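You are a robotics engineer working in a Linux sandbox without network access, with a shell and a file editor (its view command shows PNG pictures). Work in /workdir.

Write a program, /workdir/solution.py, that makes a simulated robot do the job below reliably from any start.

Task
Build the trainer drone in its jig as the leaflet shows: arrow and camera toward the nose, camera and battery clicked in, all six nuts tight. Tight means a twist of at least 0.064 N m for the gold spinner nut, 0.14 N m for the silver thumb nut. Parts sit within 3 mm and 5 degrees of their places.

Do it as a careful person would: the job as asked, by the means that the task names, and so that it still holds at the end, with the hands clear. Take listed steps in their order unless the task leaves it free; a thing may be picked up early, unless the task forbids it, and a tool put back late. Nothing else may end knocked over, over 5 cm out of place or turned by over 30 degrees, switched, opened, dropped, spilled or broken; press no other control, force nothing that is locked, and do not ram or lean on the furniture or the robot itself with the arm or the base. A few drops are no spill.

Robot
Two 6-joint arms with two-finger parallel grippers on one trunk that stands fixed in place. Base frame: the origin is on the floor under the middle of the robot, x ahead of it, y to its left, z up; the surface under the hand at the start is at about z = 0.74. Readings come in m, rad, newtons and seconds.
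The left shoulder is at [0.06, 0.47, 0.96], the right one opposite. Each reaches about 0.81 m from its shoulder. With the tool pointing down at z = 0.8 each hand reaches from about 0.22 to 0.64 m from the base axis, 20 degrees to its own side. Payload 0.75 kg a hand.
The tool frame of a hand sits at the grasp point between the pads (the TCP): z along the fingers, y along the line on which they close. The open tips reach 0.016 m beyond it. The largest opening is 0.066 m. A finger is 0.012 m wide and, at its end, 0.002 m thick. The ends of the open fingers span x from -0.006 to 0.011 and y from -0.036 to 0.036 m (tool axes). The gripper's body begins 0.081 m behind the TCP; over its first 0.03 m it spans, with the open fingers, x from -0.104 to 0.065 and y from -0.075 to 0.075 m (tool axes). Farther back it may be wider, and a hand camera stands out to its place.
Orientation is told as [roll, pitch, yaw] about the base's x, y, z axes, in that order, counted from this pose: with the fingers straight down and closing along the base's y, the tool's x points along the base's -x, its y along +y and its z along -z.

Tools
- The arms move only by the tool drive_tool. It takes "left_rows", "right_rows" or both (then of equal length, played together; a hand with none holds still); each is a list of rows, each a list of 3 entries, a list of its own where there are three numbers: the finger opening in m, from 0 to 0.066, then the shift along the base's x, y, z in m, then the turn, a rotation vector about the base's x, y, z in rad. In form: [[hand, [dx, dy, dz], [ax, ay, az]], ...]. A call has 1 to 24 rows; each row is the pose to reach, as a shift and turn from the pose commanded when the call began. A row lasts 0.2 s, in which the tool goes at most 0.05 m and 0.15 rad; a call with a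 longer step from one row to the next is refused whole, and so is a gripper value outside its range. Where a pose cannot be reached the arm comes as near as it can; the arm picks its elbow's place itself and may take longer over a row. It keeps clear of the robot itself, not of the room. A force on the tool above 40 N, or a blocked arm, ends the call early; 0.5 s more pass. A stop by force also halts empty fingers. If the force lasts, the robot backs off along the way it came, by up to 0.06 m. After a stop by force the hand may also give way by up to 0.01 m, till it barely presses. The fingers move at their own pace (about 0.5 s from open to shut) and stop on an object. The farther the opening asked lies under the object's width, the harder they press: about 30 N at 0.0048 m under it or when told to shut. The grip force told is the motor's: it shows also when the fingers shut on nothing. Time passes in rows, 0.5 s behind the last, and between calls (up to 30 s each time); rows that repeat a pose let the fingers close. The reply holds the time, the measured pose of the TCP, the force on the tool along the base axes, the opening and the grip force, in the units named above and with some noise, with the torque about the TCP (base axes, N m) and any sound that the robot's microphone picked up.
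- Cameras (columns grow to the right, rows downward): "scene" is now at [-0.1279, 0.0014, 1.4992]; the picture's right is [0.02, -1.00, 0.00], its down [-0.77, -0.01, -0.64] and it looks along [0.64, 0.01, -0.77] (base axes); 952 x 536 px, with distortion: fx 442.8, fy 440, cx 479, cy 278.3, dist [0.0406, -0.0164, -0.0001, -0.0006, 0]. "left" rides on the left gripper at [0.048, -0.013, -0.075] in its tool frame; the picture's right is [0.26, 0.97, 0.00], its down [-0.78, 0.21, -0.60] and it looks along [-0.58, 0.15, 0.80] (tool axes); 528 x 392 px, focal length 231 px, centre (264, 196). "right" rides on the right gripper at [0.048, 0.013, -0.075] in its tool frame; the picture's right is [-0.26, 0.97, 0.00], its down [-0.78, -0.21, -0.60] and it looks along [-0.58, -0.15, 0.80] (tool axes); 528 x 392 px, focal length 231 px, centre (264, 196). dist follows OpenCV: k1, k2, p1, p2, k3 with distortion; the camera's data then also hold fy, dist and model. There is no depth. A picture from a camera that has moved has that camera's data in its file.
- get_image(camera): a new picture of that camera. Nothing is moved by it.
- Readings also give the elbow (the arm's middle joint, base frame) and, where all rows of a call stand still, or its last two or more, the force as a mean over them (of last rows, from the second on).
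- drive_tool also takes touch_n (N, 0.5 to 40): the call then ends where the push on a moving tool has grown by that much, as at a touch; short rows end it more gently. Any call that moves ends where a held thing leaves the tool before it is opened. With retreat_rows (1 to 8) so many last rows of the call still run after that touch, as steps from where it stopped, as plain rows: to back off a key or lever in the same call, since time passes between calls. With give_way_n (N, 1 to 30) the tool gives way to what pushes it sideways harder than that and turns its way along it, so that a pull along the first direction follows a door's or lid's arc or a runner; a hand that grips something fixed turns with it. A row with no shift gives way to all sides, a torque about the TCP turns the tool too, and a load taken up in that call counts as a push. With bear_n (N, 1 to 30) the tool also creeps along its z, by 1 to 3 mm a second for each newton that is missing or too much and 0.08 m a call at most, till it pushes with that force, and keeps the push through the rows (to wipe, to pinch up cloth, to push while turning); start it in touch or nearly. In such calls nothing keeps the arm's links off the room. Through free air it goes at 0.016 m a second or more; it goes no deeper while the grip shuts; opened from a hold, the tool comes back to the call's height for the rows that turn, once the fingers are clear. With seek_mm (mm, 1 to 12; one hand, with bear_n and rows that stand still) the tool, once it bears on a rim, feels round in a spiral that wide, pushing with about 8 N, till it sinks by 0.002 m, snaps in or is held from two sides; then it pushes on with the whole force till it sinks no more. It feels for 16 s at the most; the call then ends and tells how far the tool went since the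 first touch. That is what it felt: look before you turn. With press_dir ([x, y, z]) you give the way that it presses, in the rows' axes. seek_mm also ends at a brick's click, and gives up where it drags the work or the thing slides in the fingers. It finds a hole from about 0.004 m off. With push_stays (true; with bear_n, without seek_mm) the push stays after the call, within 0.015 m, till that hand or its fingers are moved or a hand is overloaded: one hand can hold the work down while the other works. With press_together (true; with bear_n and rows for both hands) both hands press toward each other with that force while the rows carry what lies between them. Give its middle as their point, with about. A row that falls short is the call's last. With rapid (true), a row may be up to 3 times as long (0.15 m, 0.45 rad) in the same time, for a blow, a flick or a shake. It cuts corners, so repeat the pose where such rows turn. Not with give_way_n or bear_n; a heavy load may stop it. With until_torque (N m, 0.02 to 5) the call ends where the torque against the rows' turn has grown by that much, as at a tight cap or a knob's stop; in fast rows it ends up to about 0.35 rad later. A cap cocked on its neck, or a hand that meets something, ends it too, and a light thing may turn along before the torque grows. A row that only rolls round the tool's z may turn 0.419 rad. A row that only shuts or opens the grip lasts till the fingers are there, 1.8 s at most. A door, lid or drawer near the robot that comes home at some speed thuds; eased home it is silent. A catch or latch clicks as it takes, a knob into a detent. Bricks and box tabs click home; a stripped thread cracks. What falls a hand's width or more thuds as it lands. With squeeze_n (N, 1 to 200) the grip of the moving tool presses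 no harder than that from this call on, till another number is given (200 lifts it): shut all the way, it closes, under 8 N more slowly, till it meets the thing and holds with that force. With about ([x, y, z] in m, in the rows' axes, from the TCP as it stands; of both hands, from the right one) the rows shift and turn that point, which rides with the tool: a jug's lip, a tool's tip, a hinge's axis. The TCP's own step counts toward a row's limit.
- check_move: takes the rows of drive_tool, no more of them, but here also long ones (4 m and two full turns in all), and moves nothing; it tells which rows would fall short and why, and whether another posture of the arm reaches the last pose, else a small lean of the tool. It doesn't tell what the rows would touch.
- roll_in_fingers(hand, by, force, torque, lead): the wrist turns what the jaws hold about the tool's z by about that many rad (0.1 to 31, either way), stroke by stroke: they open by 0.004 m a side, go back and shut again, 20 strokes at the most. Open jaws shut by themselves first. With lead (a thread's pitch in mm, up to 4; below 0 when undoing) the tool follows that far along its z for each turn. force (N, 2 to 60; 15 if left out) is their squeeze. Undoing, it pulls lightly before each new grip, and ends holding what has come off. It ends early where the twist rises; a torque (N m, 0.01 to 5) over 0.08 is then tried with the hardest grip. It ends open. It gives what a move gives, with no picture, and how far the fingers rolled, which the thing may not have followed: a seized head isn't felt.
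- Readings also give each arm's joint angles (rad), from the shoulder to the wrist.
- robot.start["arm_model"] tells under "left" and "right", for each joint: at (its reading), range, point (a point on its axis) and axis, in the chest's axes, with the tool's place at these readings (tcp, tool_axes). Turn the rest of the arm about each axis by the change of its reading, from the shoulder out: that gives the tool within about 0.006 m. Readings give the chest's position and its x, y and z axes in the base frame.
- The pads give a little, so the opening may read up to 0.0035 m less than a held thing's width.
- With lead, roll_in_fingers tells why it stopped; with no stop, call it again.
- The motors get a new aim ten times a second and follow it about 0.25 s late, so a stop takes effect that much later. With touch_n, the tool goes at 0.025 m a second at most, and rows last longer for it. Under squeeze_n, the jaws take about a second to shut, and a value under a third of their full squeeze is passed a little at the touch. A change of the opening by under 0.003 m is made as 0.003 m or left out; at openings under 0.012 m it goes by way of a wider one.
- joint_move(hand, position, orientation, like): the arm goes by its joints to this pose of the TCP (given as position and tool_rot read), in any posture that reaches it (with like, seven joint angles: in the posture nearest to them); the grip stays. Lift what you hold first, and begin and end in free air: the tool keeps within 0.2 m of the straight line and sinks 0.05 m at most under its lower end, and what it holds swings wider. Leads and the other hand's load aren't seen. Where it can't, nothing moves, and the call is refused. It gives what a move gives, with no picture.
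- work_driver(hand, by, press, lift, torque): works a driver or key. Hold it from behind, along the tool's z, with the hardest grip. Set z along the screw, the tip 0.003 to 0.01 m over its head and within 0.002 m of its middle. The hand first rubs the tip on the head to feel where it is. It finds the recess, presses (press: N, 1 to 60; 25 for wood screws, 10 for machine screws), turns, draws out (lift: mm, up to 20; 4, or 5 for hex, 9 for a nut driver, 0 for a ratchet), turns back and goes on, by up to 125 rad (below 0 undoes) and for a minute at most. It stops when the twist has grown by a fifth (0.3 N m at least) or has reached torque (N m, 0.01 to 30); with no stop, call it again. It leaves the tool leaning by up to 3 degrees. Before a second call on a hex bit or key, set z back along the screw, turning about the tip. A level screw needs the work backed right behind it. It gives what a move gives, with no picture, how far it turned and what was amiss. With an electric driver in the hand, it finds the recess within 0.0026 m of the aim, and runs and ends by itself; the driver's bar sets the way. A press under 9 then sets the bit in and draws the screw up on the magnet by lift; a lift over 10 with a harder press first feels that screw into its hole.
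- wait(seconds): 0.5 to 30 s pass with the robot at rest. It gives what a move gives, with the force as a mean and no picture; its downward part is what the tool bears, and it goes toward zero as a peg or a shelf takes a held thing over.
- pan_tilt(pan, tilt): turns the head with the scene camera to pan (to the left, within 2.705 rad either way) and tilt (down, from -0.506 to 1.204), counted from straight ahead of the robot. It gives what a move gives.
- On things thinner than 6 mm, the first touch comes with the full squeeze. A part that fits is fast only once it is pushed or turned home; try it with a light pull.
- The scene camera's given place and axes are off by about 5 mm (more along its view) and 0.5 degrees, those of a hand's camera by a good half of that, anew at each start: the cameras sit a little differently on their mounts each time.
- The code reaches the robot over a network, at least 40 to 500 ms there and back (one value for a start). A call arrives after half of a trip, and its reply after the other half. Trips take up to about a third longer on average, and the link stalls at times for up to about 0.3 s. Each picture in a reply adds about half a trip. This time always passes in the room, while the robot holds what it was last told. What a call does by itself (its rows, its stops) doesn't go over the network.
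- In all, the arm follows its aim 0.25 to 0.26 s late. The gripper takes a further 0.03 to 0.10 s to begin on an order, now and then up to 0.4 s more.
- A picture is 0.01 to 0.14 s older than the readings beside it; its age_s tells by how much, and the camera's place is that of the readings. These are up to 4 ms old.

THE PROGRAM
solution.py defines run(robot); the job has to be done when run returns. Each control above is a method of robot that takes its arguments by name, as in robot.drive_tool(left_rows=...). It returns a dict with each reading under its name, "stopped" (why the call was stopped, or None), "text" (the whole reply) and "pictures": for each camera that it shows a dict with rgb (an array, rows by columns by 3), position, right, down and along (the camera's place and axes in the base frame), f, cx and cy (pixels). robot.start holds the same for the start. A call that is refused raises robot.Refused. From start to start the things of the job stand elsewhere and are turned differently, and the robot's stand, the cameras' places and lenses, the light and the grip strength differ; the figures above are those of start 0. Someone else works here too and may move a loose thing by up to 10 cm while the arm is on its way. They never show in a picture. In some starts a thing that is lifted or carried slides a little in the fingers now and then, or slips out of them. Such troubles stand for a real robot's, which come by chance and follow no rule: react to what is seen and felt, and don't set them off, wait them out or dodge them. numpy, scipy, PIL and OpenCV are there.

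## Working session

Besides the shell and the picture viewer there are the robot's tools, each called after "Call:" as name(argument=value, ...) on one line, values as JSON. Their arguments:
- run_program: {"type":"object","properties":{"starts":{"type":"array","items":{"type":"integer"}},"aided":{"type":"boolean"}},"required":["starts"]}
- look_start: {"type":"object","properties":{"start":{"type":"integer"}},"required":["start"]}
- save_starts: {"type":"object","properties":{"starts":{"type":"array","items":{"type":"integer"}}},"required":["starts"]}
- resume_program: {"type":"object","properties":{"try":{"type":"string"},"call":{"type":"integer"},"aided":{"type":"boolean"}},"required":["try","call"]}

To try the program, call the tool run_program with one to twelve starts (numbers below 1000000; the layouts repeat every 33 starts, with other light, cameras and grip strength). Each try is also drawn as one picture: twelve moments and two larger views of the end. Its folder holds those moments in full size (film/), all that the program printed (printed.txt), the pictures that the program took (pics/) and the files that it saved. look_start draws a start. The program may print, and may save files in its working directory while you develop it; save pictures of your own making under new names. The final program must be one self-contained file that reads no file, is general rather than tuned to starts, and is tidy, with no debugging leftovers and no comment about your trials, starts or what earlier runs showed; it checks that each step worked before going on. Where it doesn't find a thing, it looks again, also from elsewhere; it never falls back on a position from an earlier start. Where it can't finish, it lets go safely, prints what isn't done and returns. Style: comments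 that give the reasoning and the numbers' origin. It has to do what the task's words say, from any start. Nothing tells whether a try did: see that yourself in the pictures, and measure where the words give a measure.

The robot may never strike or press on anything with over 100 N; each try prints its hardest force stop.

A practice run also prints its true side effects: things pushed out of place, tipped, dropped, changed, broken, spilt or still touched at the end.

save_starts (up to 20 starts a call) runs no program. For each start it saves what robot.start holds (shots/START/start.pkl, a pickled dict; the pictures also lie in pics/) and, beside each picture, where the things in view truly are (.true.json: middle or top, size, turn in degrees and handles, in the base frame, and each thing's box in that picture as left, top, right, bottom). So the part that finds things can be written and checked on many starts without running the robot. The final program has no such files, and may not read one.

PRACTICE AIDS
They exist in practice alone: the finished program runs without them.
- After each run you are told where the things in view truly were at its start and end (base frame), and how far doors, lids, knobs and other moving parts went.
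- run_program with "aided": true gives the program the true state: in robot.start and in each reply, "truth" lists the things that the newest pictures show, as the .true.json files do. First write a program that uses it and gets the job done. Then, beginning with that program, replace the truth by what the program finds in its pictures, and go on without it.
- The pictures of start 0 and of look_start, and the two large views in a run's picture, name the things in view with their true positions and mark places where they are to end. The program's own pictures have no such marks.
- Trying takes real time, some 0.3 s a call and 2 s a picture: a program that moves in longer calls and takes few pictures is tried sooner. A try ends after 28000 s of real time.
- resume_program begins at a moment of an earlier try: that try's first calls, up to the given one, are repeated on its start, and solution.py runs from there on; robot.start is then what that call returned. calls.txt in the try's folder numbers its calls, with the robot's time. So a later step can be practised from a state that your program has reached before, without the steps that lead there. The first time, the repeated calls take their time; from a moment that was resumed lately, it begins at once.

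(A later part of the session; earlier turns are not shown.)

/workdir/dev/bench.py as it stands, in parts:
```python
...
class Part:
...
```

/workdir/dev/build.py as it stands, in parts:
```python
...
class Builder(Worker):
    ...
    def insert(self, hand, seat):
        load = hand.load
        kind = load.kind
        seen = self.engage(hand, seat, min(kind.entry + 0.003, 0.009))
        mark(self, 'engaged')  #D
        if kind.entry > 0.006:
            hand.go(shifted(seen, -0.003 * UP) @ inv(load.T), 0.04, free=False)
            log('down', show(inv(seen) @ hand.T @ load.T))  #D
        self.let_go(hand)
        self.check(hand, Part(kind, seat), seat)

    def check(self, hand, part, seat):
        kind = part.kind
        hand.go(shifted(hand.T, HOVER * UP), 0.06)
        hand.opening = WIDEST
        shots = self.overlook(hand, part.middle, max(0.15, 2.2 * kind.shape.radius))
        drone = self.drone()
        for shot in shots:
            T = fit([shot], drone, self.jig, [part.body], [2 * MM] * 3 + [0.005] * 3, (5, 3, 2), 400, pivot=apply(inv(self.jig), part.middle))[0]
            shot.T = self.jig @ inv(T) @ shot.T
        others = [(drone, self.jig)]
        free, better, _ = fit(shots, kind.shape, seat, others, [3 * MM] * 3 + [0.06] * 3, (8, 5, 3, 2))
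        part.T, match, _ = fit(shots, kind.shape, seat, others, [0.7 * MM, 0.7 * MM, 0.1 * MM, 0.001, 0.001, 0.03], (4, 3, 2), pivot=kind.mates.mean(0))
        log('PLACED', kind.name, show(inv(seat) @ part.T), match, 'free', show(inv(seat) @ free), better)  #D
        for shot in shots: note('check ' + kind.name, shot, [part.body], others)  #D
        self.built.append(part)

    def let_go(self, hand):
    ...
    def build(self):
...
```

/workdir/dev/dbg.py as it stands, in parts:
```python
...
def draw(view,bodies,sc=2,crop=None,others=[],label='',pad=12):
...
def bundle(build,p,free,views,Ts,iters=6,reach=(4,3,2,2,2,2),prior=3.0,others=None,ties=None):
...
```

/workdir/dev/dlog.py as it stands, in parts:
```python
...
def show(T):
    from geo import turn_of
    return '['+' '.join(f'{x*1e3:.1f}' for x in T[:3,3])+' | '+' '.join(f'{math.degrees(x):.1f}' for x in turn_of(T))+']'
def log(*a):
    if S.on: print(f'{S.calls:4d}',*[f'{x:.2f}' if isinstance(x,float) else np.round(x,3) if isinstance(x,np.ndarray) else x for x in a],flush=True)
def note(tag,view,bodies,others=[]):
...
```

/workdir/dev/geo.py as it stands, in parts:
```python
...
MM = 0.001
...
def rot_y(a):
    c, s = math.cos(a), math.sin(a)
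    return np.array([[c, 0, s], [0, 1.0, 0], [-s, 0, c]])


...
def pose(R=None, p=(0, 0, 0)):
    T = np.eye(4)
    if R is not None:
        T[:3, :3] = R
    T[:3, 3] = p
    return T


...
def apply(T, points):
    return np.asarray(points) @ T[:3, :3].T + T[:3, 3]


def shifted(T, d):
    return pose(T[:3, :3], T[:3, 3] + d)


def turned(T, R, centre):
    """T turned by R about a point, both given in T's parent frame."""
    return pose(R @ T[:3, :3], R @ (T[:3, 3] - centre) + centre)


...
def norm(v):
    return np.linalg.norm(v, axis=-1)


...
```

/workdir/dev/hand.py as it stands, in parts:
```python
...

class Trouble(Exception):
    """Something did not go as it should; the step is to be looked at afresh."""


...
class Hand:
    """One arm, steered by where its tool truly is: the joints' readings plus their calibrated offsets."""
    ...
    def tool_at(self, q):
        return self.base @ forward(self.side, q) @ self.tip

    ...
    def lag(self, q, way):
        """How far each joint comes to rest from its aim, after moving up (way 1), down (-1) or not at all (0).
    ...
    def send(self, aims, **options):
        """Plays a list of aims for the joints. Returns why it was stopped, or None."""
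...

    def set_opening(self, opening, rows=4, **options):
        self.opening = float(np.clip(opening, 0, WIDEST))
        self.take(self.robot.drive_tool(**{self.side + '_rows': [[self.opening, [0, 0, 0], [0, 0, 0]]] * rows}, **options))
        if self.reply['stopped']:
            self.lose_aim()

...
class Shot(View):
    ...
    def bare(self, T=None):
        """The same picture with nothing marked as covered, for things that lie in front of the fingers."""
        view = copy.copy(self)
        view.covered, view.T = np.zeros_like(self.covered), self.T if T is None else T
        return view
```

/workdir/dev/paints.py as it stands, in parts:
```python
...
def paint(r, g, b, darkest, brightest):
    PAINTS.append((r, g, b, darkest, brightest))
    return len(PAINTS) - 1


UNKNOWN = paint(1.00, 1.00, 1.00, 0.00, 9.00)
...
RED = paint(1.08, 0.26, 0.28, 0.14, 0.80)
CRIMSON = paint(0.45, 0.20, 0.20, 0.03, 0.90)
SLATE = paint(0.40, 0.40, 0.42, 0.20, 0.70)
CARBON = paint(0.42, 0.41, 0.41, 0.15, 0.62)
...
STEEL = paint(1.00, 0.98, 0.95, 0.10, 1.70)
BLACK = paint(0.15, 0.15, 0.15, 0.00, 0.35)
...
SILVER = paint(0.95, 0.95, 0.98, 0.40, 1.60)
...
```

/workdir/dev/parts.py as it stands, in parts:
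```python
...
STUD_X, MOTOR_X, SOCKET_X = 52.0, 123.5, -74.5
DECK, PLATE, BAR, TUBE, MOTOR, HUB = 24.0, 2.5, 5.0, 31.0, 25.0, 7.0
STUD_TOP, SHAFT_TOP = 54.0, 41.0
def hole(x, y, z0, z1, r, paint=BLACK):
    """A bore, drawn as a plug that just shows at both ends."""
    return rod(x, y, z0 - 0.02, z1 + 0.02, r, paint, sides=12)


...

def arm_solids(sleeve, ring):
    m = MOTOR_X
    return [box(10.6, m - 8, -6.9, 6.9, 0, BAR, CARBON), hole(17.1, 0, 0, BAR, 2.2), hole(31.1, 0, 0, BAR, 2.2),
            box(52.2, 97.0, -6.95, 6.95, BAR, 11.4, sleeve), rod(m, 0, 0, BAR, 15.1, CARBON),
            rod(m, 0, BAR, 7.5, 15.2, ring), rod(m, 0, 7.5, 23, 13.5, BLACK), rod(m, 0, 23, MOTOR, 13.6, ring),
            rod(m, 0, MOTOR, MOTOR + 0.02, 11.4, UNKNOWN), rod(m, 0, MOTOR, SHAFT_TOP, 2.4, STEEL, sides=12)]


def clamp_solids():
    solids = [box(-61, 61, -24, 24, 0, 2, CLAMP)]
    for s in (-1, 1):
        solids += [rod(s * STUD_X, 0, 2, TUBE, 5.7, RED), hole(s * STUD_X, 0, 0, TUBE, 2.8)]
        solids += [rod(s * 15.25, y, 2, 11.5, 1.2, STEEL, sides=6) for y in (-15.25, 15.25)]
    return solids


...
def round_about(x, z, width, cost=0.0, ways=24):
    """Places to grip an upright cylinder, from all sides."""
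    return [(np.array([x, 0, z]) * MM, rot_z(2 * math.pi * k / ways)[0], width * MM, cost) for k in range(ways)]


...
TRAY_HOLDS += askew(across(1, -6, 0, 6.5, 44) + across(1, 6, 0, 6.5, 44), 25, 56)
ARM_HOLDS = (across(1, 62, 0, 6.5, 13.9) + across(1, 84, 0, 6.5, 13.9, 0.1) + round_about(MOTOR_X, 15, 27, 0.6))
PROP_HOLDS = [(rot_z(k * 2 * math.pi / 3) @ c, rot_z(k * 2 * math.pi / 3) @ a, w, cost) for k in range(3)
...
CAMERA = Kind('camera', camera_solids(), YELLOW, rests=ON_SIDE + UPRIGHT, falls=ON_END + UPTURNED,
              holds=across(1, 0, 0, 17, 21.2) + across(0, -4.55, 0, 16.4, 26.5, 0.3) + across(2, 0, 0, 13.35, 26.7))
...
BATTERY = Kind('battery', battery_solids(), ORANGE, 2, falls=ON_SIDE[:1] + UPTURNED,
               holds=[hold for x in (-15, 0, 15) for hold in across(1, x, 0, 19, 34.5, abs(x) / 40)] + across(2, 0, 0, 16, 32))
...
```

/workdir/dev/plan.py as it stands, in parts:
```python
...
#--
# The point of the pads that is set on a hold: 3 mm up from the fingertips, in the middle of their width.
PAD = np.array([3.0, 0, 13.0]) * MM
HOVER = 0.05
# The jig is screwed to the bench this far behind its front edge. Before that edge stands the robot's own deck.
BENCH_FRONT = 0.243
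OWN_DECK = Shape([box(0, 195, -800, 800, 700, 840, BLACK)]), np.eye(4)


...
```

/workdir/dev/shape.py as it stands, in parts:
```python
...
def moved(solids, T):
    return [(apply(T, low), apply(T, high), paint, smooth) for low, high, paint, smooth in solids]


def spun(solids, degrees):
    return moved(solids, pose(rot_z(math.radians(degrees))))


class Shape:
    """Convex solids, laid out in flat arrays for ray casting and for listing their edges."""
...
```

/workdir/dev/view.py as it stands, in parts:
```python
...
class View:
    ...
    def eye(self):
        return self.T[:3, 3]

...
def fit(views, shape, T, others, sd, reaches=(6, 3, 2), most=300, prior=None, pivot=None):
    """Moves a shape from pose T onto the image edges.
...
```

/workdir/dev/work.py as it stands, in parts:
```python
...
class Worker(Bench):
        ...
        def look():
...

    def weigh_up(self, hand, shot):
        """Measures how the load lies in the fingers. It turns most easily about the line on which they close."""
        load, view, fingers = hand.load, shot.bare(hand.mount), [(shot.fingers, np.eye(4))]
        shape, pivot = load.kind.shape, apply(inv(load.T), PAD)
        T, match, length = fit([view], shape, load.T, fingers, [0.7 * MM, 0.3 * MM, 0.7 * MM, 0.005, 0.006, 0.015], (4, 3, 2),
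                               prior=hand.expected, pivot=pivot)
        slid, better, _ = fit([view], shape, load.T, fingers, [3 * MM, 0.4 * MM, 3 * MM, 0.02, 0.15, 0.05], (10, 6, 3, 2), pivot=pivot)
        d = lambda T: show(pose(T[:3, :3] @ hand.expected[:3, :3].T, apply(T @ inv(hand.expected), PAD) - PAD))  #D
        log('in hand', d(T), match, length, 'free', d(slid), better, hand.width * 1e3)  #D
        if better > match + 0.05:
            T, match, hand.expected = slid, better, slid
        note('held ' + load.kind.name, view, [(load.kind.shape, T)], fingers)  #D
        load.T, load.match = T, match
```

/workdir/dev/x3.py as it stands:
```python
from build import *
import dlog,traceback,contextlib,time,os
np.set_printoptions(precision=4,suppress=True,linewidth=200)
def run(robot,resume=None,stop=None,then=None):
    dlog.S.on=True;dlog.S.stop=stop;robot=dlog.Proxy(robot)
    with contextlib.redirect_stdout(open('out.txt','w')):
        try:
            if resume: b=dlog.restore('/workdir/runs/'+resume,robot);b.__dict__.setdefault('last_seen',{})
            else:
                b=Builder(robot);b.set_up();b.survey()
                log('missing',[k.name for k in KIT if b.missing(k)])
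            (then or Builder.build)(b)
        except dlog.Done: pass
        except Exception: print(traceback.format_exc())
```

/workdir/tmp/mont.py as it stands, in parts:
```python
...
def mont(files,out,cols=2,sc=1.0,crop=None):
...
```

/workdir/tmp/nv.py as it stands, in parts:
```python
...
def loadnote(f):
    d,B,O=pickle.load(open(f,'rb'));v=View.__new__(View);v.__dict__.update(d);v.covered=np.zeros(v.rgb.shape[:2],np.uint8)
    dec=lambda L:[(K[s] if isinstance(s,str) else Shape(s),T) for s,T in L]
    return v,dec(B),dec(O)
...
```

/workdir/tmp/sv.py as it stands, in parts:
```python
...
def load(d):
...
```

View /workdir/tmp/m.png

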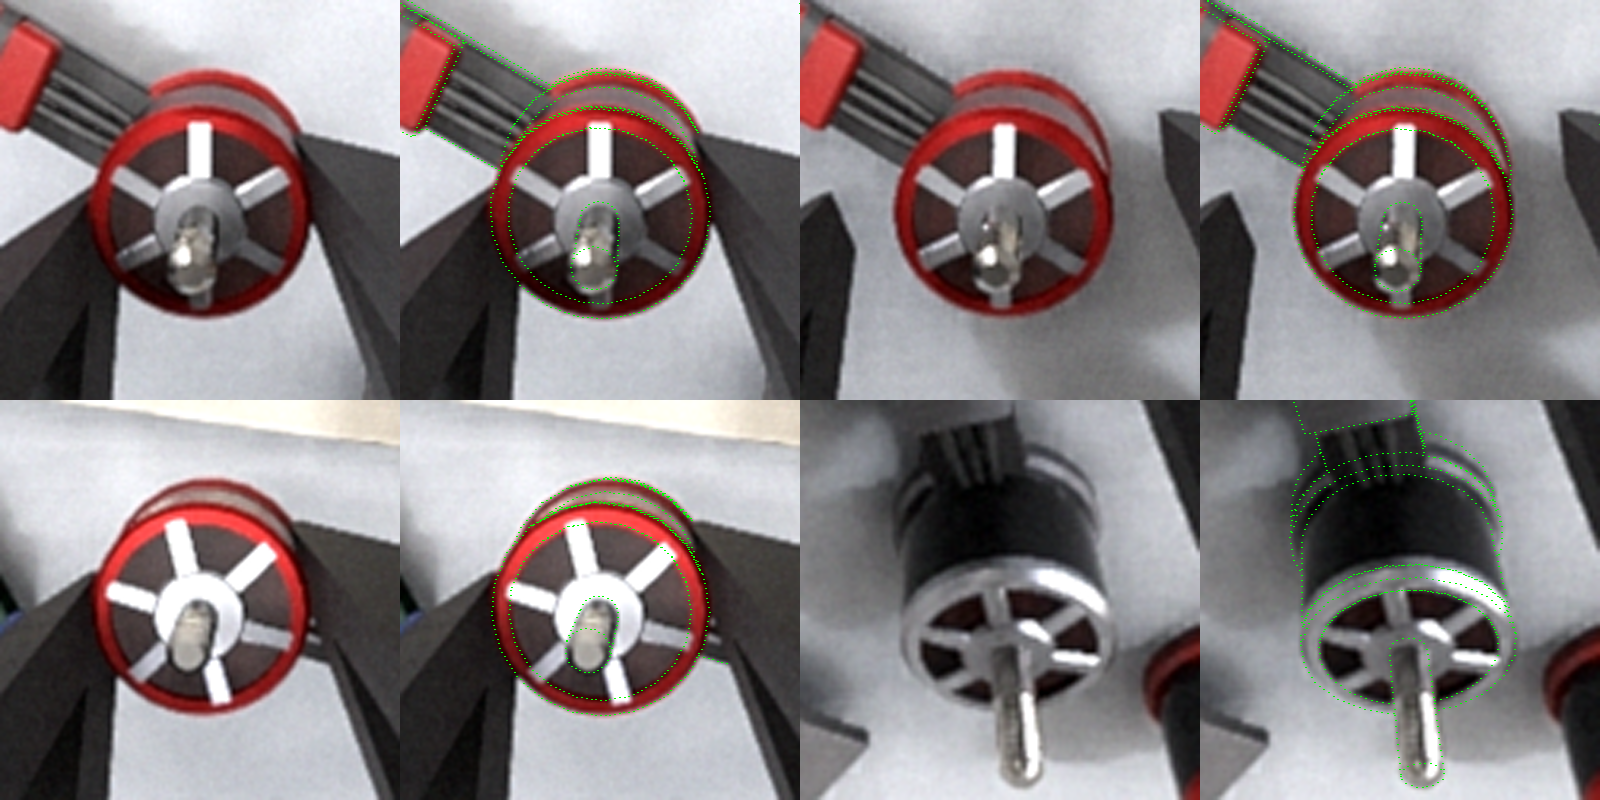

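```bash
cd /workdir; python - <<'E'
s=open('dev/paints.py').read()
s=s.replace("CRIMSON = paint(0.45, 0.20, 0.20, 0.03, 0.90)","CRIMSON = paint(0.75, 0.22, 0.22, 0.05, 0.90)\nCOPPER = paint(0.30, 0.22, 0.22, 0.03, 0.45)")
open('dev/paints.py','w').write(s)
E
cat > tmp/u2.py <<'E'
from nv import *
def arm(p,sleeve,ring):
    m=123.5;g=lambda k:p[k]
    S=[box(p['x0'],m-8,-p['w'],p['w'],0,p['bar'],CARBON),hole(p['h1'],0,0,p['bar'],p['hr'],UNKNOWN),hole(31.1,0,0,p['bar'],p['hr'],UNKNOWN),
     box(p['s0'],p['s1'],-p['sw'],p['sw'],p['bar'],p['sz'],sleeve),rod(m,0,0,p['bar'],p['r0'],CARBON),
     rod(m,0,p['bar'],p['z1'],p['r1'],ring),rod(m,0,p['z1'],p['z2'],p['r2'],CARBON if 0 else BLACK),rod(m,0,p['z2'],p['z3'],p['r3'],ring),
     rod(m,0,p['z3'],p['z3']+.02,p['r4'],COPPER),rod(m,0,p['z3'],p['z3']+p['hz'],p['r5'],SILVER,sides=12),rod(m,0,p['z3'],p['z4'],p['r6'],STEEL,sides=12),rod(m,0,p['z4'],41,p['r6'],STEEL,1.2,sides=12)]
    for a in(0,60,120): S+=moved(spun([box(-11,11,-p['sp'],p['sp'],p['z3'],p['z3']+.05,SILVER)],a),pose(None,(m*MM,0,0)))
    for k in('t1','t2'): S.append(box(p[k]-p['tw'],p[k]+p['tw'],-p['ty'],p['ty'],0,p['sz']+.3,SLATE))
    return S
p=dict(x0=10.6,w=6.9,bar=5,h1=17.1,hr=2.2,s0=52.2,s1=97,sw=6.95,sz=11.4,r0=15.1,z1=7.5,r1=15.2,z2=23,r2=13.5,z3=25,r3=13.6,r4=11.4,hz=.3,r5=5.3,z4=39.5,r6=2.4,sp=1.4,t1=58.5,t2=90.5,tw=1.5,ty=7.3)
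for name,sl,ring in(('red',RED,CRIMSON),('grey',SLATE,SILVER)):
    F=[f for f in sorted(glob.glob('runs/01[123]_start0/notes/*')) if name in f and ('inspect' in f or 'refit' in f)and '0270' not in f and '0261' not in f]
    N=[loadnote(f) for f in F];V=[n[0] for n in N];T=[n[1][0][1] for n in N]
    for v in V: v.covered=cv2.dilate(cv2.morphologyEx((v.rgb.max(2)<70).astype(np.uint8),cv2.MORPH_OPEN,np.ones((25,25))),np.ones((9,9)))
    print(name,len(V));q,T=bundle(lambda p:arm(p,sl,ring),p,list(p),V,T,iters=6,prior=1.0)
    k=np.argsort([norm(v.eye-t[:3,3]) for v,t in zip(V,T)])[:3];ims=[draw(V[i],[(Shape(arm(q,sl,ring)),T[i])],520,'auto') for i in k]
    mont(ims,f'tmp/{name}.png',3)
mont(['tmp/red.png','tmp/grey.png'],'tmp/m.png',1)
E
time python tmp/u2.py
```

```text
red 16
x0=10.48(0.10) w=7.05(0.02) bar=2.18(0.15) h1=17.16(0.10) hr=2.32(0.03) s0=53.26(0.09) s1=97.41(0.05) sw=6.32(0.02) sz=9.94(0.14) r0=15.18(0.06) z1=4.60(0.24) r1=15.16(0.04) z2=22.04(0.22) r2=13.36(0.04) z3=23.50(0.16) r3=13.28(0.03) r4=11.06(0.03) hz=1.28(0.20) r5=5.44(0.03) z4=39.04(0.24) r6=2.31(0.03) sp=1.24(0.01) t1=60.63(0.08) t2=90.18(0.05) tw=1.31(0.03) ty=7.05(0.05)
match [0.52 0.64 0.61 0.65 0.68 0.62 0.62 0.58 0.53 0.63 0.67 0.67 0.62 0.58 0.65 0.66] rms 0.38
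grey 14
x0=10.33(0.13) w=6.98(0.02) bar=3.27(0.11) h1=17.09(0.13) hr=2.28(0.04) s0=53.01(0.10) s1=97.18(0.07) sw=6.56(0.03) sz=9.95(0.13) r0=15.16(0.07) z1=3.30(0.15) r1=15.23(0.04) z2=19.95(0.16) r2=13.49(0.04) z3=23.55(0.11) r3=12.98(0.03) r4=11.32(0.03) hz=0.96(0.15) r5=5.61(0.03) z4=39.22(0.19) r6=2.40(0.03) sp=1.28(0.02) t1=59.81(0.11) t2=89.76(0.09) tw=1.42(0.05) ty=7.27(0.05)
match [0.69 0.76 0.71 0.68 0.74 0.69 0.74 0.75 0.71 0.71 0.77 0.75 0.75 0.66] rms 0.39
real	0m7.320s
user	0m7.101s
sys	0m0.148s
```

View /workdir/tmp/m.png

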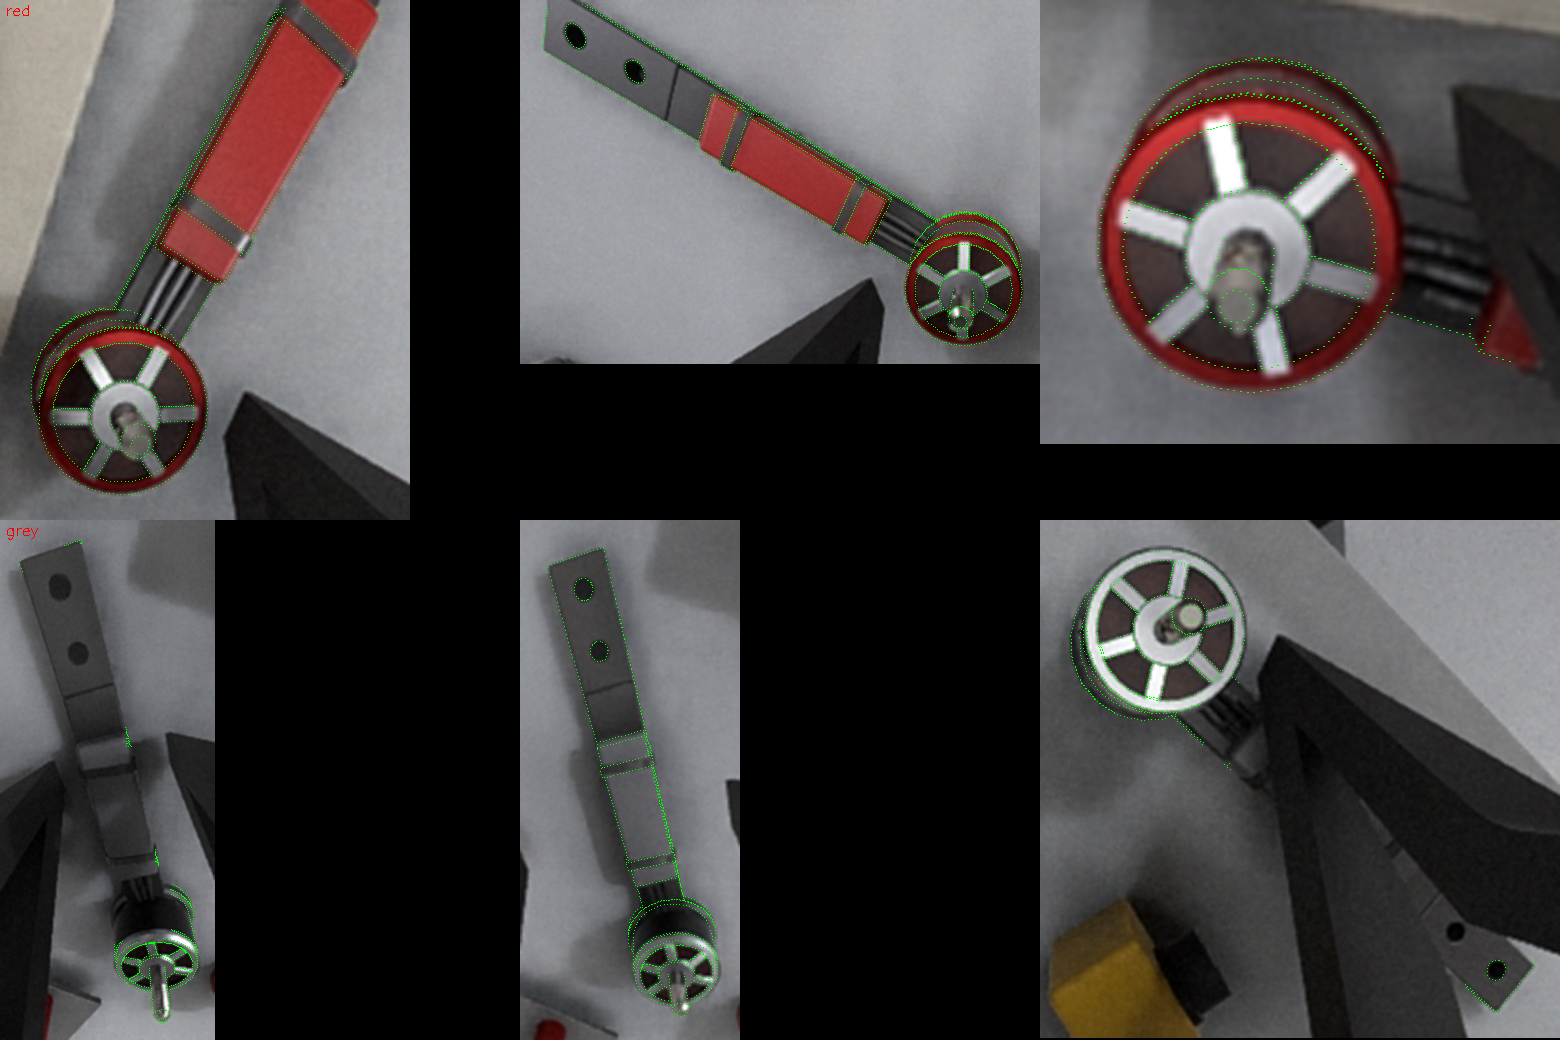

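```bash
cd /workdir; sed -i "s/list(p),V,T,iters=6,prior=1.0)/[k for k in p if k!='bar'],V,T,iters=8,prior=1.0)/; s/rod(m,0,p\['z4'\],41,/rod(m,0,p['z4'],p['z4']+1.5,/" tmp/u2.py; python tmp/u2.py; grep -h -o "'size': [^]]*]" <(python -c "
import pickle;D=pickle.load(open('runs/010_start0/d.pkl','rb'));[print(t) for t in D['truth0']]") | head -0; python -c "
import pickle;D=pickle.load(open('runs/010_start0/d.pkl','rb'));print({t['name']:t['size'] for t in D['truth0']})"
```

```text
red 16
x0=10.52(0.10) w=6.79(0.02) h1=17.20(0.10) hr=2.30(0.03) s0=53.01(0.09) s1=97.38(0.05) sw=6.33(0.02) sz=12.11(0.12) r0=15.31(0.06) z1=6.70(0.22) r1=15.29(0.04) z2=24.13(0.23) r2=13.39(0.04) z3=25.77(0.16) r3=13.31(0.03) r4=11.10(0.03) hz=1.29(0.20) r5=5.45(0.03) z4=41.44(0.24) r6=2.33(0.03) sp=1.24(0.02) t1=60.42(0.08) t2=90.08(0.05) tw=1.32(0.03) ty=6.96(0.05)
match [0.51 0.64 0.59 0.65 0.68 0.62 0.62 0.58 0.51 0.63 0.67 0.67 0.62 0.57 0.65 0.66] rms 0.39
grey 14
x0=10.60(0.13) w=6.84(0.02) h1=17.31(0.13) hr=2.27(0.04) s0=52.63(0.10) s1=96.96(0.08) sw=6.52(0.03) sz=10.43(0.13) r0=15.11(0.05) z1=3.08(0.21) r1=15.16(0.05) z2=19.94(0.18) r2=13.48(0.06) z3=23.47(0.14) r3=13.08(0.03) r4=11.40(0.03) hz=0.96(0.16) r5=5.64(0.03) z4=39.04(0.19) r6=2.41(0.03) sp=1.29(0.02) t1=59.62(0.11) t2=89.56(0.09) tw=1.43(0.05) ty=7.11(0.05)
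match [0.73 0.76 0.74 0.67 0.75 0.76 0.74 0.75 0.7  0.74 0.77 0.74 0.75 0.68] rms 0.38
{'bottom plate': [0.056, 0.152, 0.054], 'red motor arm': [0.129, 0.031, 0.041], 'grey motor arm': [0.129, 0.031, 0.041], 'clamp plate': [0.048, 0.122, 0.031], 'autopilot board': [0.038, 0.038, 0.017], 'battery plate': [0.044, 0.126, 0.01], 'white propeller': [0.098, 0.111, 0.007], 'blue propeller': [0.098, 0.111, 0.007], 'yellow camera': [0.022, 0.027, 0.027], 'silver thumb nut': [0.02, 0.02, 0.013], 'trainer battery': [0.035, 0.072, 0.032]}
```

```bash
cd /workdir; python - <<'E'
s=open('dev/parts.py').read()
a=s.index('def arm_solids');b=s.index('def clamp_solids')
s=s[:a]+'''def arm_solids(sleeve, ring):
    motor = [rod(0, 0, 0, BAR, 15.1, CARBON), rod(0, 0, BAR, 6.5, 15.2, ring), rod(0, 0, 6.5, 22, 13.45, BLACK),
             rod(0, 0, 22, 24.3, 13.25, ring), rod(0, 0, 24.3, 24.32, 11.2, COPPER), rod(0, 0, 24.3, MOTOR, 5.5, SILVER, sides=12),
             rod(0, 0, MOTOR, 39.5, 2.4, STEEL, sides=12), rod(0, 0, 39.5, SHAFT_TOP, 2.4, STEEL, 1.2, 12)]
    motor += [spoke for degrees in (0, 60, 120) for spoke in spun([box(-11, 11, -1.27, 1.27, 24.3, 24.35, SILVER)], degrees)]
    return ([box(10.5, MOTOR_X - 8, -6.9, 6.9, 0, BAR, CARBON), box(52.8, 97.2, -6.4, 6.4, BAR, 11.4, sleeve)]
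            + [hole(x, 0, 0, BAR, 2.3, UNKNOWN) for x in (17.1, 31.1)]
            + [box(x - 1.4, x + 1.4, -7.1, 7.1, 0, 11.7, SLATE) for x in (60, 89.9)] + moved(motor, pose(None, (MOTOR_X * MM, 0, 0))))


'''+s[b:]
s=s.replace("round_about(MOTOR_X, 15, 27, 0.6))","round_about(MOTOR_X, 15, 27, 1.4))")
open('dev/parts.py','w').write(s)

s=open('dev/work.py').read()
a=s.index('    def weigh_up(')
s=s[:a]+'''    def weigh_up(self, hand, shot):
        """Measures how the load lies in the fingers. It turns most easily about the line on which they close."""
        load, view, fingers = hand.load, shot.bare(hand.mount), [(shot.fingers, np.eye(4))]
        sd = np.array([0.7 * MM, 0.3 * MM, 0.7 * MM, 0.005, 0.008, 0.015])

        def tried(T, doubt, reaches):
            return fit([view], load.kind.shape, T, fingers, sd * doubt, reaches, 200, pivot=apply(inv(T), PAD))[:2]

        T, match = tried(hand.expected, 1, (4, 3, 2))
        d = lambda T: show(pose(T[:3, :3] @ hand.expected[:3, :3].T, apply(T @ inv(hand.expected), PAD) - PAD))  #D
        log('in hand', d(T), match, hand.width * 1e3)  #D
        if match < load.match - 0.02:
            starts = [turned(hand.expected, rot_y(angle), PAD) for angle in (-0.14, -0.08, -0.04, 0.04, 0.08, 0.14)]
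            slid, better = max((tried(start, (1, 1, 1, 2, 3, 2), (6, 3, 2)) for start in starts), key=lambda x: x[1])
            log('   slid', d(slid), better)  #D
            if better > match + 0.02:
                T, match, hand.expected = slid, better, slid
        note('held ' + load.kind.name, view, [(load.kind.shape, T)], fingers)  #D
        load.T, load.match = T, match
'''
open('dev/work.py','w').write(s)

s=open('dev/hand.py').read()
s=s.replace('''    def set_opening(''','''    def push(self, force, point):
        """The change of the joints' aims that makes a point of the tool push on what it touches with a force."""
        q = self.q
        levers = np.array([apply(self.tool_at(q + 1e-4 * step), point) - apply(self.tool_at(q), point) for step in np.eye(6)]) / 1e-4
        return levers @ force / STIFFNESS

    def press(self, newtons, point=PAD):
        """Presses straight down for a second and eases off again. Returns whether something clicked."""
        q, lead = self.q, self.push(-newtons * UP, point)
        rest, start = q - self.lag(q, np.zeros(6)), q - self.lag(q, np.clip(lead / 0.01, -1, 1))
        self.send([start + share * lead for share in (0.2, 0.4, 0.6, 0.8, 1, 1, 1, 1, 1)])
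        log('press', newtons, show(inv(self.tool_at(q)) @ self.T), (self.q - q) * 1e3, lead * 1e3, np.array(self.reply[self.side + '_wrist_force']))  #D
        clicked = 'click' in self.reply['text']
        self.send([start + share * lead for share in (0.7, 0.4, 0.1)] + [rest] * 2)
        return clicked

    def set_opening(''')
s=s.replace('''

class Trouble(''','''# The point of the pads that is set on a hold: 3 mm up from the fingertips, in the middle of their width.
PAD = np.array([3.0, 0, 13.0]) * MM
# The torque of each joint for each radian by which it is held off its aim (N m), from the readings under load.
STIFFNESS = np.array([43, 265, 227, 78, 37, 10])


class Trouble(''',1)
open('dev/hand.py','w').write(s)
s=open('dev/plan.py').read()
s=s.replace('''# The point of the pads that is set on a hold: 3 mm up from the fingertips, in the middle of their width.
PAD = np.array([3.0, 0, 13.0]) * MM
''','')
open('dev/plan.py','w').write(s)

s=open('dev/build.py').read()
s=s.replace('''        if kind.entry > 0.006:
''','''        if kind in (CAMERA, BATTERY):
            for newtons in (8, 14, 20, 26, 32):
                if hand.press(newtons):
                    break
            self.weigh_up(hand, hand.look())
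        elif kind.entry > 0.006:
''')
s=s.replace('''        free, better, _ = fit(shots, kind.shape, seat, others, [3 * MM] * 3 + [0.06] * 3, (8, 5, 3, 2))
''','''        free, better, _ = max((fit(shots, kind.shape, shifted(seat, lift * UP), others, [3 * MM] * 3 + [0.06] * 3, (8, 5, 3, 2))
                               for lift in (0, kind.entry)), key=lambda x: x[1])
''')
s=s.replace('''        self.built.append(part)
''','''        if better > match + 0.03 and norm(apply(free, kind.mates) - apply(part.T, kind.mates)).max() > 2.5 * MM:
            self.loose.append(Part(kind, free))
            raise Trouble(f'the {kind.name} does not sit down')
        self.built.append(part)
''')
open('dev/build.py','w').write(s)
E
cat > solution.py <<'E'
import sys;sys.path.insert(0,'/workdir/dev')
import x3
def run(robot): x3.run(robot,'013_start0/marks/232.pkl',stop=lambda b,tag:len(b.built)>=9 and tag=='engaged')
E
python -c "import solution"
```

```text
(no output)
```

Call:
resume_program(try="013_start0", call=232)

```text
start 0: the program ran to its end; ended at 923 s after 186 calls; force stops 2, the hardest at 40 N; side effects: tq nut is still touched; picture: runs/014_start0/film.png
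truly, at the start (base frame, m): bottom plate middle [0.665, -0.165, 0.767], turned -176.0 degrees; red motor arm middle [0.364, -0.246, 0.76], turned -1.0 degrees; red motor arm middle [0.363, -0.144, 0.76], turned 82.0 degrees; grey motor arm middle [0.422, -0.346, 0.76], turned 76.0 degrees; grey motor arm middle [0.367, -0.516, 0.76], turned 72.0 degrees; clamp plate middle [0.533, -0.26, 0.765], turned -58.0 degrees; autopilot board middle [0.345, -0.029, 0.748], turned -146.0 degrees; battery plate middle [0.642, -0.459, 0.751], turned -84.0 degrees; white propeller middle [0.454, 0.327, 0.764], turned 0.0 degrees; blue propeller middle [0.586, 0.329, 0.764], turned 0.0 degrees; white propeller middle [0.454, 0.191, 0.764], turned 0.0 degrees; blue propeller middle [0.573, 0.205, 0.75], turned 6.0 degrees; yellow camera middle [0.354, 0.054, 0.751], turned 157.0 degrees; silver thumb nut middle [0.408, 0.092, 0.746], turned 147.0 degrees; silver thumb nut middle [0.523, 0.429, 0.746], turned -35.0 degrees; trainer battery middle [0.323, -0.381, 0.756], turned 45.0 degrees
truly, at the end (base frame, m): bottom plate middle [0.493, -0.05, 0.791], turned -90.0 degrees; red motor arm middle [0.452, -0.103, 0.787], turned -135.0 degrees; red motor arm middle [0.453, 0.005, 0.787], turned 133.0 degrees; grey motor arm middle [0.559, 0.001, 0.787], turned 43.0 degrees; grey motor arm middle [0.557, -0.103, 0.787], turned -45.0 degrees; clamp plate middle [0.505, -0.05, 0.787], turned -90.0 degrees; autopilot board middle [0.505, -0.05, 0.783], turned -90.0 degrees; battery plate middle [0.505, -0.05, 0.808], turned -90.0 degrees; white propeller middle [0.454, 0.327, 0.764], turned 0.0 degrees; blue propeller middle [0.586, 0.329, 0.764], turned 0.0 degrees; white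 propeller middle [0.454, 0.191, 0.764], turned 0.0 degrees; blue propeller middle [0.573, 0.205, 0.75], turned 6.0 degrees; yellow camera middle [0.426, -0.05, 0.781], turned -90.0 degrees; silver thumb nut middle [0.557, -0.05, 0.817], turned 131.0 degrees; silver thumb nut middle [0.523, 0.429, 0.746], turned -35.0 degrees; trainer battery middle [0.323, -0.381, 0.756], turned 45.0 degrees
```

```bash
cd /workdir; grep -v -E "settle|refit|grasp miss|flat" runs/014_start0/out.txt
```

```text
 232 MARK step clock 0 cpu 0
 236 inspect red motor arm [-0.3 0.6 1.6 | 0.1 -0.7 0.3] 0.56 foot -0.60 tilt 0.56
 236 move red motor arm right 1.13 True [502.4 -48.5 766.4 | 0.3 -0.9 -135.7] hold [62.   0.   6.5]
 243 closed 13.40 of 13.90 [0.5 -0.2 0.4 | 0.3 -0.1 -0.1]
 245 in hand [-0.8 0.0 -0.0 | 0.1 0.1 0.4] 0.50 13.40
 245    slid [-0.8 0.0 0.1 | 0.1 0.1 0.3] 0.51
 245 MARK held clock 544 cpu 3
 248 in hand [-0.5 0.1 -0.3 | 0.5 0.6 0.3] 0.55 13.40
 248 sight [-0.4 -0.1 -0.1 | 0.1 -0.2 0.1] 0.55 3207.72 host [0.8 0.2 0.1 | -0.0 0.0 0.0] 0.49 745.16
 250 in hand [-0.6 0.1 -0.3 | 0.5 0.4 0.3] 0.58 13.40
 250 sight [-0.3 -0.1 0.2 | 0.2 -0.1 0.1] 0.55 2964.10 host [0.7 -0.1 0.0 | -0.0 0.1 -0.2] 0.48 742.31
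 251 peck 0 [0. 0.] [-0.9 -0.1 -2.3 -0.8 -0.2 -2.3]
 252 in hand [-0.6 0.1 -0.5 | 0.6 1.0 0.3] 0.57 13.40
 252 sight [-0.3 -0.1 -0.2 | 0.1 -0.1 0.0] 0.56 2940.41 host [0.4 -0.0 0.0 | -0.0 0.1 -0.2] 0.48 797.89
 252 seen [-0.7 -0.2 -2.2 -0.6 -0.2 -2.1]
 252 MARK engaged clock 557 cpu 3
 258 PLACED red motor arm [-0.5 -0.0 0.1 | 0.0 -0.0 -0.1] 0.53 free [-0.5 -0.0 0.1 | 0.3 -0.1 -0.0] 0.53
 258 MARK step clock 569 cpu 4
 262 inspect clamp plate [0.4 1.2 -0.1 | -0.1 0.3 -0.0] 0.70 foot 9.84 tilt 0.52
 262 move clamp plate right 1.64 True [502.4 -48.4 771.4 | -0.5 -0.5 -0.7] hold [-52.   0.  18.]
 268 closed 10.90 of 11.40 [-0.8 0.2 0.7 | 0.0 -0.2 0.3]
 270 in hand [-0.7 -0.1 0.1 | 0.6 0.7 0.7] 0.74 10.90
 270    slid [-0.8 -0.1 0.2 | 0.7 0.8 0.7] 0.74
 270 MARK held clock 596 cpu 6
 272 in hand [-0.2 0.1 -0.6 | 0.3 0.3 0.5] 0.69 10.90
 272    slid [-0.2 0.1 -0.6 | 0.4 0.1 0.5] 0.69
 272 sight [-0.9 0.5 0.7 | -0.2 -0.2 0.1] 0.58 2809.27 host [0.4 -0.0 -0.0 | 0.0 -0.0 0.1] 0.72 248.90
 274 in hand [-0.2 0.1 -0.7 | 0.2 0.3 0.5] 0.71 10.90
 274 sight [-1.3 0.8 0.7 | -0.4 -0.3 0.2] 0.55 2730.71 host [0.3 -0.2 -0.0 | 0.0 -0.0 0.1] 0.65 279.64
 275 peck 0 [0. 0.] [ -0.7  -1.7 -12.2  -0.7  -1.9 -12.5]
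 276 in hand [-0.2 0.1 -0.7 | 0.3 0.4 0.4] 0.71 10.90
 276 sight [-1.3 0.5 0.8 | -0.5 -0.4 0.2] 0.54 2851.83 host [0.4 -0.6 -0.0 | -0.0 -0.0 -0.1] 0.70 287.50
 276 seen [ -0.9  -1.1 -12.2  -0.9  -1.  -12.6]
 276 MARK engaged clock 607 cpu 6
 277 down [-0.2 -0.1 -0.3 | 0.1 -0.2 -0.0]
 283 PLACED clamp plate [0.7 0.0 0.3 | -0.0 0.0 -0.0] 0.69 free [0.6 0.0 0.6 | -0.3 0.1 -0.0] 0.70
 283 MARK step clock 624 cpu 7
 290 inspect camera [-0.4 -0.9 -1.0 | -1.3 1.1 -1.2] 0.66 foot -0.23 tilt 0.49
 290 move camera left 2.44 False [365.5 170.0 740.0 | 0.0 0.0 180.0] hold [-4.55  0.   16.4 ]
 297 closed 25.80 of 26.50 [-0.3 -0.3 0.2 | 0.0 -0.1 0.1]
 299 in hand [-0.4 0.1 -0.6 | 0.2 -0.5 -0.1] 0.64 25.80
 299    slid [-0.5 0.1 -0.9 | 0.3 -2.3 -0.5] 0.65
 299 MARK held clock 665 cpu 10
 302 in hand [-0.7 0.3 0.2 | 0.2 -1.1 0.0] 0.59 25.80
 302    slid [-0.6 0.2 -0.6 | 0.1 -2.3 -0.3] 0.65
 303 set down [-2.3 1.9 0.4 | 0.3 0.1 0.3]
 310 inspect camera [-4.1 0.4 -1.0 | 0.5 -0.0 -0.7] 0.65 foot -1.07 tilt 0.46
 310 move camera left 0.54 True [427.9 -47.6 765.8 | -0.5 -0.5 -0.7] hold [ 0.  0. 17.]
 315 closed 21.00 of 21.20 [-0.0 -0.7 -0.1 | 0.3 -0.2 0.2]
 317 in hand [0.3 -0.1 -0.1 | 0.0 0.1 -0.3] 0.63 21.00
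 317    slid [0.5 -0.2 -0.2 | -0.1 1.1 -0.6] 0.65
 317 MARK held clock 709 cpu 11
 321 in hand [0.3 -0.2 -0.2 | -0.0 -0.0 -0.4] 0.61 21.00
 321    slid [0.4 -0.2 -0.2 | -0.0 0.6 -0.5] 0.61
 321 sight [-0.5 -1.8 1.2 | 0.3 0.8 -0.2] 0.58 4100.86 host [0.1 0.2 -0.2 | 0.0 -0.0 0.3] 0.76 246.92
 323 in hand [0.6 -0.3 -0.5 | -0.1 -0.0 -0.4] 0.61 21.00
 323 sight [-0.8 -2.0 1.3 | 0.3 0.8 -0.2] 0.54 4702.98 host [0.3 0.3 -0.2 | 0.0 -0.0 0.4] 0.74 258.62
 324 peck 0 [0. 0.] [-0.1 -1.2 -3.4]
 325 in hand [0.3 -0.2 -0.2 | -0.0 -0.0 -0.4] 0.61 21.00
 325 sight [-1.1 -2.6 1.1 | 0.7 0.7 -0.2] 0.52 4610.72 host [0.3 0.2 -0.3 | -0.1 -0.0 0.6] 0.69 295.01
 325 seen [ 0.  -0.4 -3.5]
 325 MARK engaged clock 728 cpu 12
 326 press 8 [-1.0 -0.7 0.1 | 0.2 0.1 0.1] [ 1.761 -1.854  6.411 -4.672 -0.599  4.465] [ 0.    19.023 11.917  9.587  6.386 -0.031] [ 4.9 -9.7 12.2]
 328 SOUND heard: snap
 328 press 14 [-1.8 -1.1 1.9 | 0.2 -0.1 0.2] [ 0.059  1.086  5.803 -0.624 -2.134  0.315] [ 0.    33.247 20.816 16.852 10.917 -0.06 ] [  7.5 -11.4  13.2]
 330 press 20 [-1.6 -0.4 1.8 | -0.1 -0.1 0.2] [-0.242  0.163  6.995  0.874 -6.67  -1.283] [ 0.    47.443 29.671 23.953 15.391 -0.093] [  9.  -15.9  18.5]
 332 STOP drive_tool stopped in row 6 (left hand): the force on the tool passed its limit at 40 N (the readings are from after the stop); the commanded pose is now the measured one
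 332 press 26 [-1.4 -0.8 2.3 | 0.7 0.0 0.2] [  1.588  12.416 -15.338  -3.792  14.818  -1.821] [ 0.    61.722 38.608 30.77  20.521 -0.111] [-0.3  1.2  0.9]
 334 STOP drive_tool stopped in row 6 (left hand): the force on the tool passed its limit at 40 N (the readings are from after the stop); the commanded pose is now the measured one
 334 press 32 [-0.2 0.1 0.2 | 0.4 0.1 0.3] [  1.782   6.68  -11.785  -3.516  10.695  -4.266] [ 0.    75.869 47.33  37.782 24.393 -0.182] [-1.7  3.4  1.6]
 336 in hand [0.7 -0.3 -0.7 | -0.1 0.0 -0.3] 0.59 21.00
 336    slid [1.1 -0.4 -1.0 | -0.5 1.7 -0.7] 0.59
 345 PLACED camera [0.7 -0.3 0.1 | 0.0 -0.0 1.0] 0.44 free [-0.2 -0.2 0.5 | 0.2 2.2 0.9] 0.46
 345 MARK step clock 768 cpu 12
 352 inspect autopilot board [-0.5 -0.3 -0.6 | -0.1 -0.7 -0.2] 0.64 foot 0.03 tilt 0.21
 352 move autopilot board right 0.94 True [502.0 -49.2 773.5 | 0.0 0.0 -0.5] hold [0.  0.  8.5]
 359 closed 37.00 of 37.10 [-0.2 0.8 1.3 | 0.1 -0.0 0.1]
 361 in hand [0.5 -0.0 -0.1 | -0.1 0.5 -0.0] 0.54 37.00
 361    slid [0.7 -0.0 -0.1 | -0.2 2.3 0.1] 0.54
 361 MARK held clock 806 cpu 15
 363 in hand [0.2 -0.1 0.3 | 0.0 0.9 -0.0] 0.54 37.00
 363 sight [-2.0 -0.6 -0.1 | 0.5 -0.6 0.0] 0.52 3741.26 host [-0.8 -0.3 -0.1 | 0.1 0.1 0.0] 0.61 658.20
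 365 in hand [0.2 -0.1 0.3 | 0.0 0.8 0.2] 0.54 37.00
 365 sight [-2.0 -0.5 -0.7 | 0.4 -0.3 0.1] 0.50 3581.34 host [-0.4 -0.2 -0.1 | 0.1 0.1 -0.1] 0.58 688.30
 366 peck 0 [0. 0.] [ 0.1 -0.2 -7.4  0.1 -0.2 -7.7]
 367 in hand [0.1 -0.1 0.4 | 0.0 0.7 0.2] 0.54 37.00
 367 sight [-2.0 -0.1 -0.5 | 0.3 -0.5 0.1] 0.47 3508.92 host [-0.6 -0.3 -0.1 | 0.0 0.1 -0.1] 0.55 700.11
 367 seen [ 0.3 -0.3 -7.8  0.3 -0.3 -8. ]
 367 MARK engaged clock 816 cpu 15
 368 down [1.4 0.4 1.5 | 0.4 -0.6 -0.1]
 374 PLACED autopilot board [0.9 0.8 0.5 | -0.0 -0.0 -0.2] 0.57 free [1.0 0.6 0.7 | -0.7 -0.6 -0.2] 0.58
 374 MARK step clock 832 cpu 16
 378 inspect battery plate [0.3 -0.4 -0.5 | -0.8 -0.1 0.0] 0.67 foot 0.01 tilt 5.63
 378 move battery plate right 1.55 True [502.1 -48.2 802.4 | -0.5 -0.5 -0.7] hold [0. 0. 4.]
 384 closed 42.80 of 44.00 [0.3 -0.1 -0.5 | 0.0 0.1 0.3]
 386 in hand [0.5 -0.1 -0.7 | -1.0 3.0 0.6] 0.64 42.80
 386    slid [0.5 -0.1 -0.7 | -1.3 3.0 0.7] 0.64
 386 MARK held clock 857 cpu 18
 389 in hand [0.5 -0.1 -0.7 | -1.0 3.0 0.6] 0.64 42.80
 389 sight [-0.5 -0.8 -0.5 | 0.3 -0.2 0.2] 0.64 1202.27 host [0.0 0.0 0.0 | 0.0 0.0 0.0] 0.00 0.00
 391 in hand [0.4 -0.1 -0.6 | -1.0 3.0 0.6] 0.63 42.80
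 391 sight [-0.4 -0.6 -0.8 | 0.3 -0.3 0.2] 0.63 1225.63 host [0.0 0.0 0.0 | 0.0 0.0 0.0] 0.00 0.00
 392 peck 0 [0. 0.] [-0.1 -1.1 -8.5 -0.1 -1.4 -8.3]
 393 in hand [0.4 -0.1 -0.6 | -1.0 2.8 0.5] 0.61 42.80
 393    slid [0.4 -0.1 -0.7 | -1.3 2.9 0.7] 0.62
 393 sight [-0.8 -0.9 -0.4 | 0.4 0.0 0.1] 0.57 1348.90 host [0.0 0.0 0.0 | 0.0 0.0 0.0] 0.00 0.00
 393 seen [ 0.5 -0.9 -9.3  0.5 -0.9 -8.4]
 393 MARK engaged clock 869 cpu 18
 394 down [1.2 0.5 0.3 | 0.2 -0.4 -0.1]
 400 PLACED battery plate [-0.5 -0.1 -0.4 | 0.1 0.0 -0.0] 0.62 free [-0.5 -0.0 -0.6 | 0.5 0.1 -0.0] 0.62
 400 MARK step clock 885 cpu 19
 404 inspect thumb nut [-1.7 0.6 1.0 | -0.0 1.8 -3.8] 0.71 foot -0.73 tilt 1.81
 404 move thumb nut right 0.96 True [554.1 -48.8 805.4 | -0.4 -0.6 -30.7] hold [0. 0. 8.]
 410 closed 18.80 of 19.60 [-1.3 0.4 0.3 | -0.1 -0.2 0.1]
 412 in hand [-0.3 -0.3 -0.1 | 0.1 0.5 0.5] 0.75 18.80
 412    slid [-0.0 -0.2 0.1 | 0.1 5.1 0.5] 0.79
 412 MARK held clock 912 cpu 21
 414 in hand [0.1 -0.0 -0.3 | 0.1 0.1 0.4] 0.77 18.80
 414    slid [0.0 -0.1 -0.3 | 0.3 -0.9 1.8] 0.77
 414 sight [-0.7 -0.1 0.7 | -0.0 -0.0 0.1] 0.60 3422.68 host [-0.2 0.3 -0.0 | -0.0 0.0 -0.1] 0.46 54.76
 416 in hand [0.1 0.0 -0.3 | 0.1 0.1 0.4] 0.78 18.80
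 416 sight [-0.6 0.1 0.6 | 0.0 0.1 0.2] 0.58 3643.78 host [-0.3 0.1 -0.0 | 0.0 0.0 0.0] 0.39 58.79
 417 peck 0 [0. 0.] [  0.   -1.5 -10.4]
 418 in hand [0.1 0.1 -1.0 | 0.0 0.1 0.3] 0.82 18.80
 418 sight [-0.6 -0.0 0.4 | 0.1 0.1 0.2] 0.56 4002.21 host [0.0 -0.1 0.0 | 0.0 -0.0 0.2] 0.52 49.25
 418 seen [-0.7 -1.4 -9.6]
 418 MARK engaged clock 922 cpu 21
```

```bash
cd /workdir; python tmp/nv.py 014 3 1 0416*sight 0418*sight 0391*sight 0345*check 0325*sight; grep -A12 -e "--- 328" runs/014_start0/replies.txt | cut -c1-400
```

```text
6
--- 328 drive_tool {}
clock: 734.9
left_position: [0.4188, -0.0469, 0.7923]
left_tool_rot: [0.009, 0.478, 3.14]
left_wrist_force: [7.5, -11.4, 13.2]
left_mean force: [7.51, -12.29, 14.18]
left_ft_torque: [0.14, -0.08, 0.09]
left_width: 0.021
left_grip_force: 30.2
left_joint angles: [1.093, 1.068, 0.0, 0.782, -0.473, 1.096, -1.874]
left_elbow: [0.1941, 0.2109, 1.0531]
right_position: [0.2843, -0.475, 0.9926]
right_tool_rot: [-0.051, -0.035, 0.333]
```

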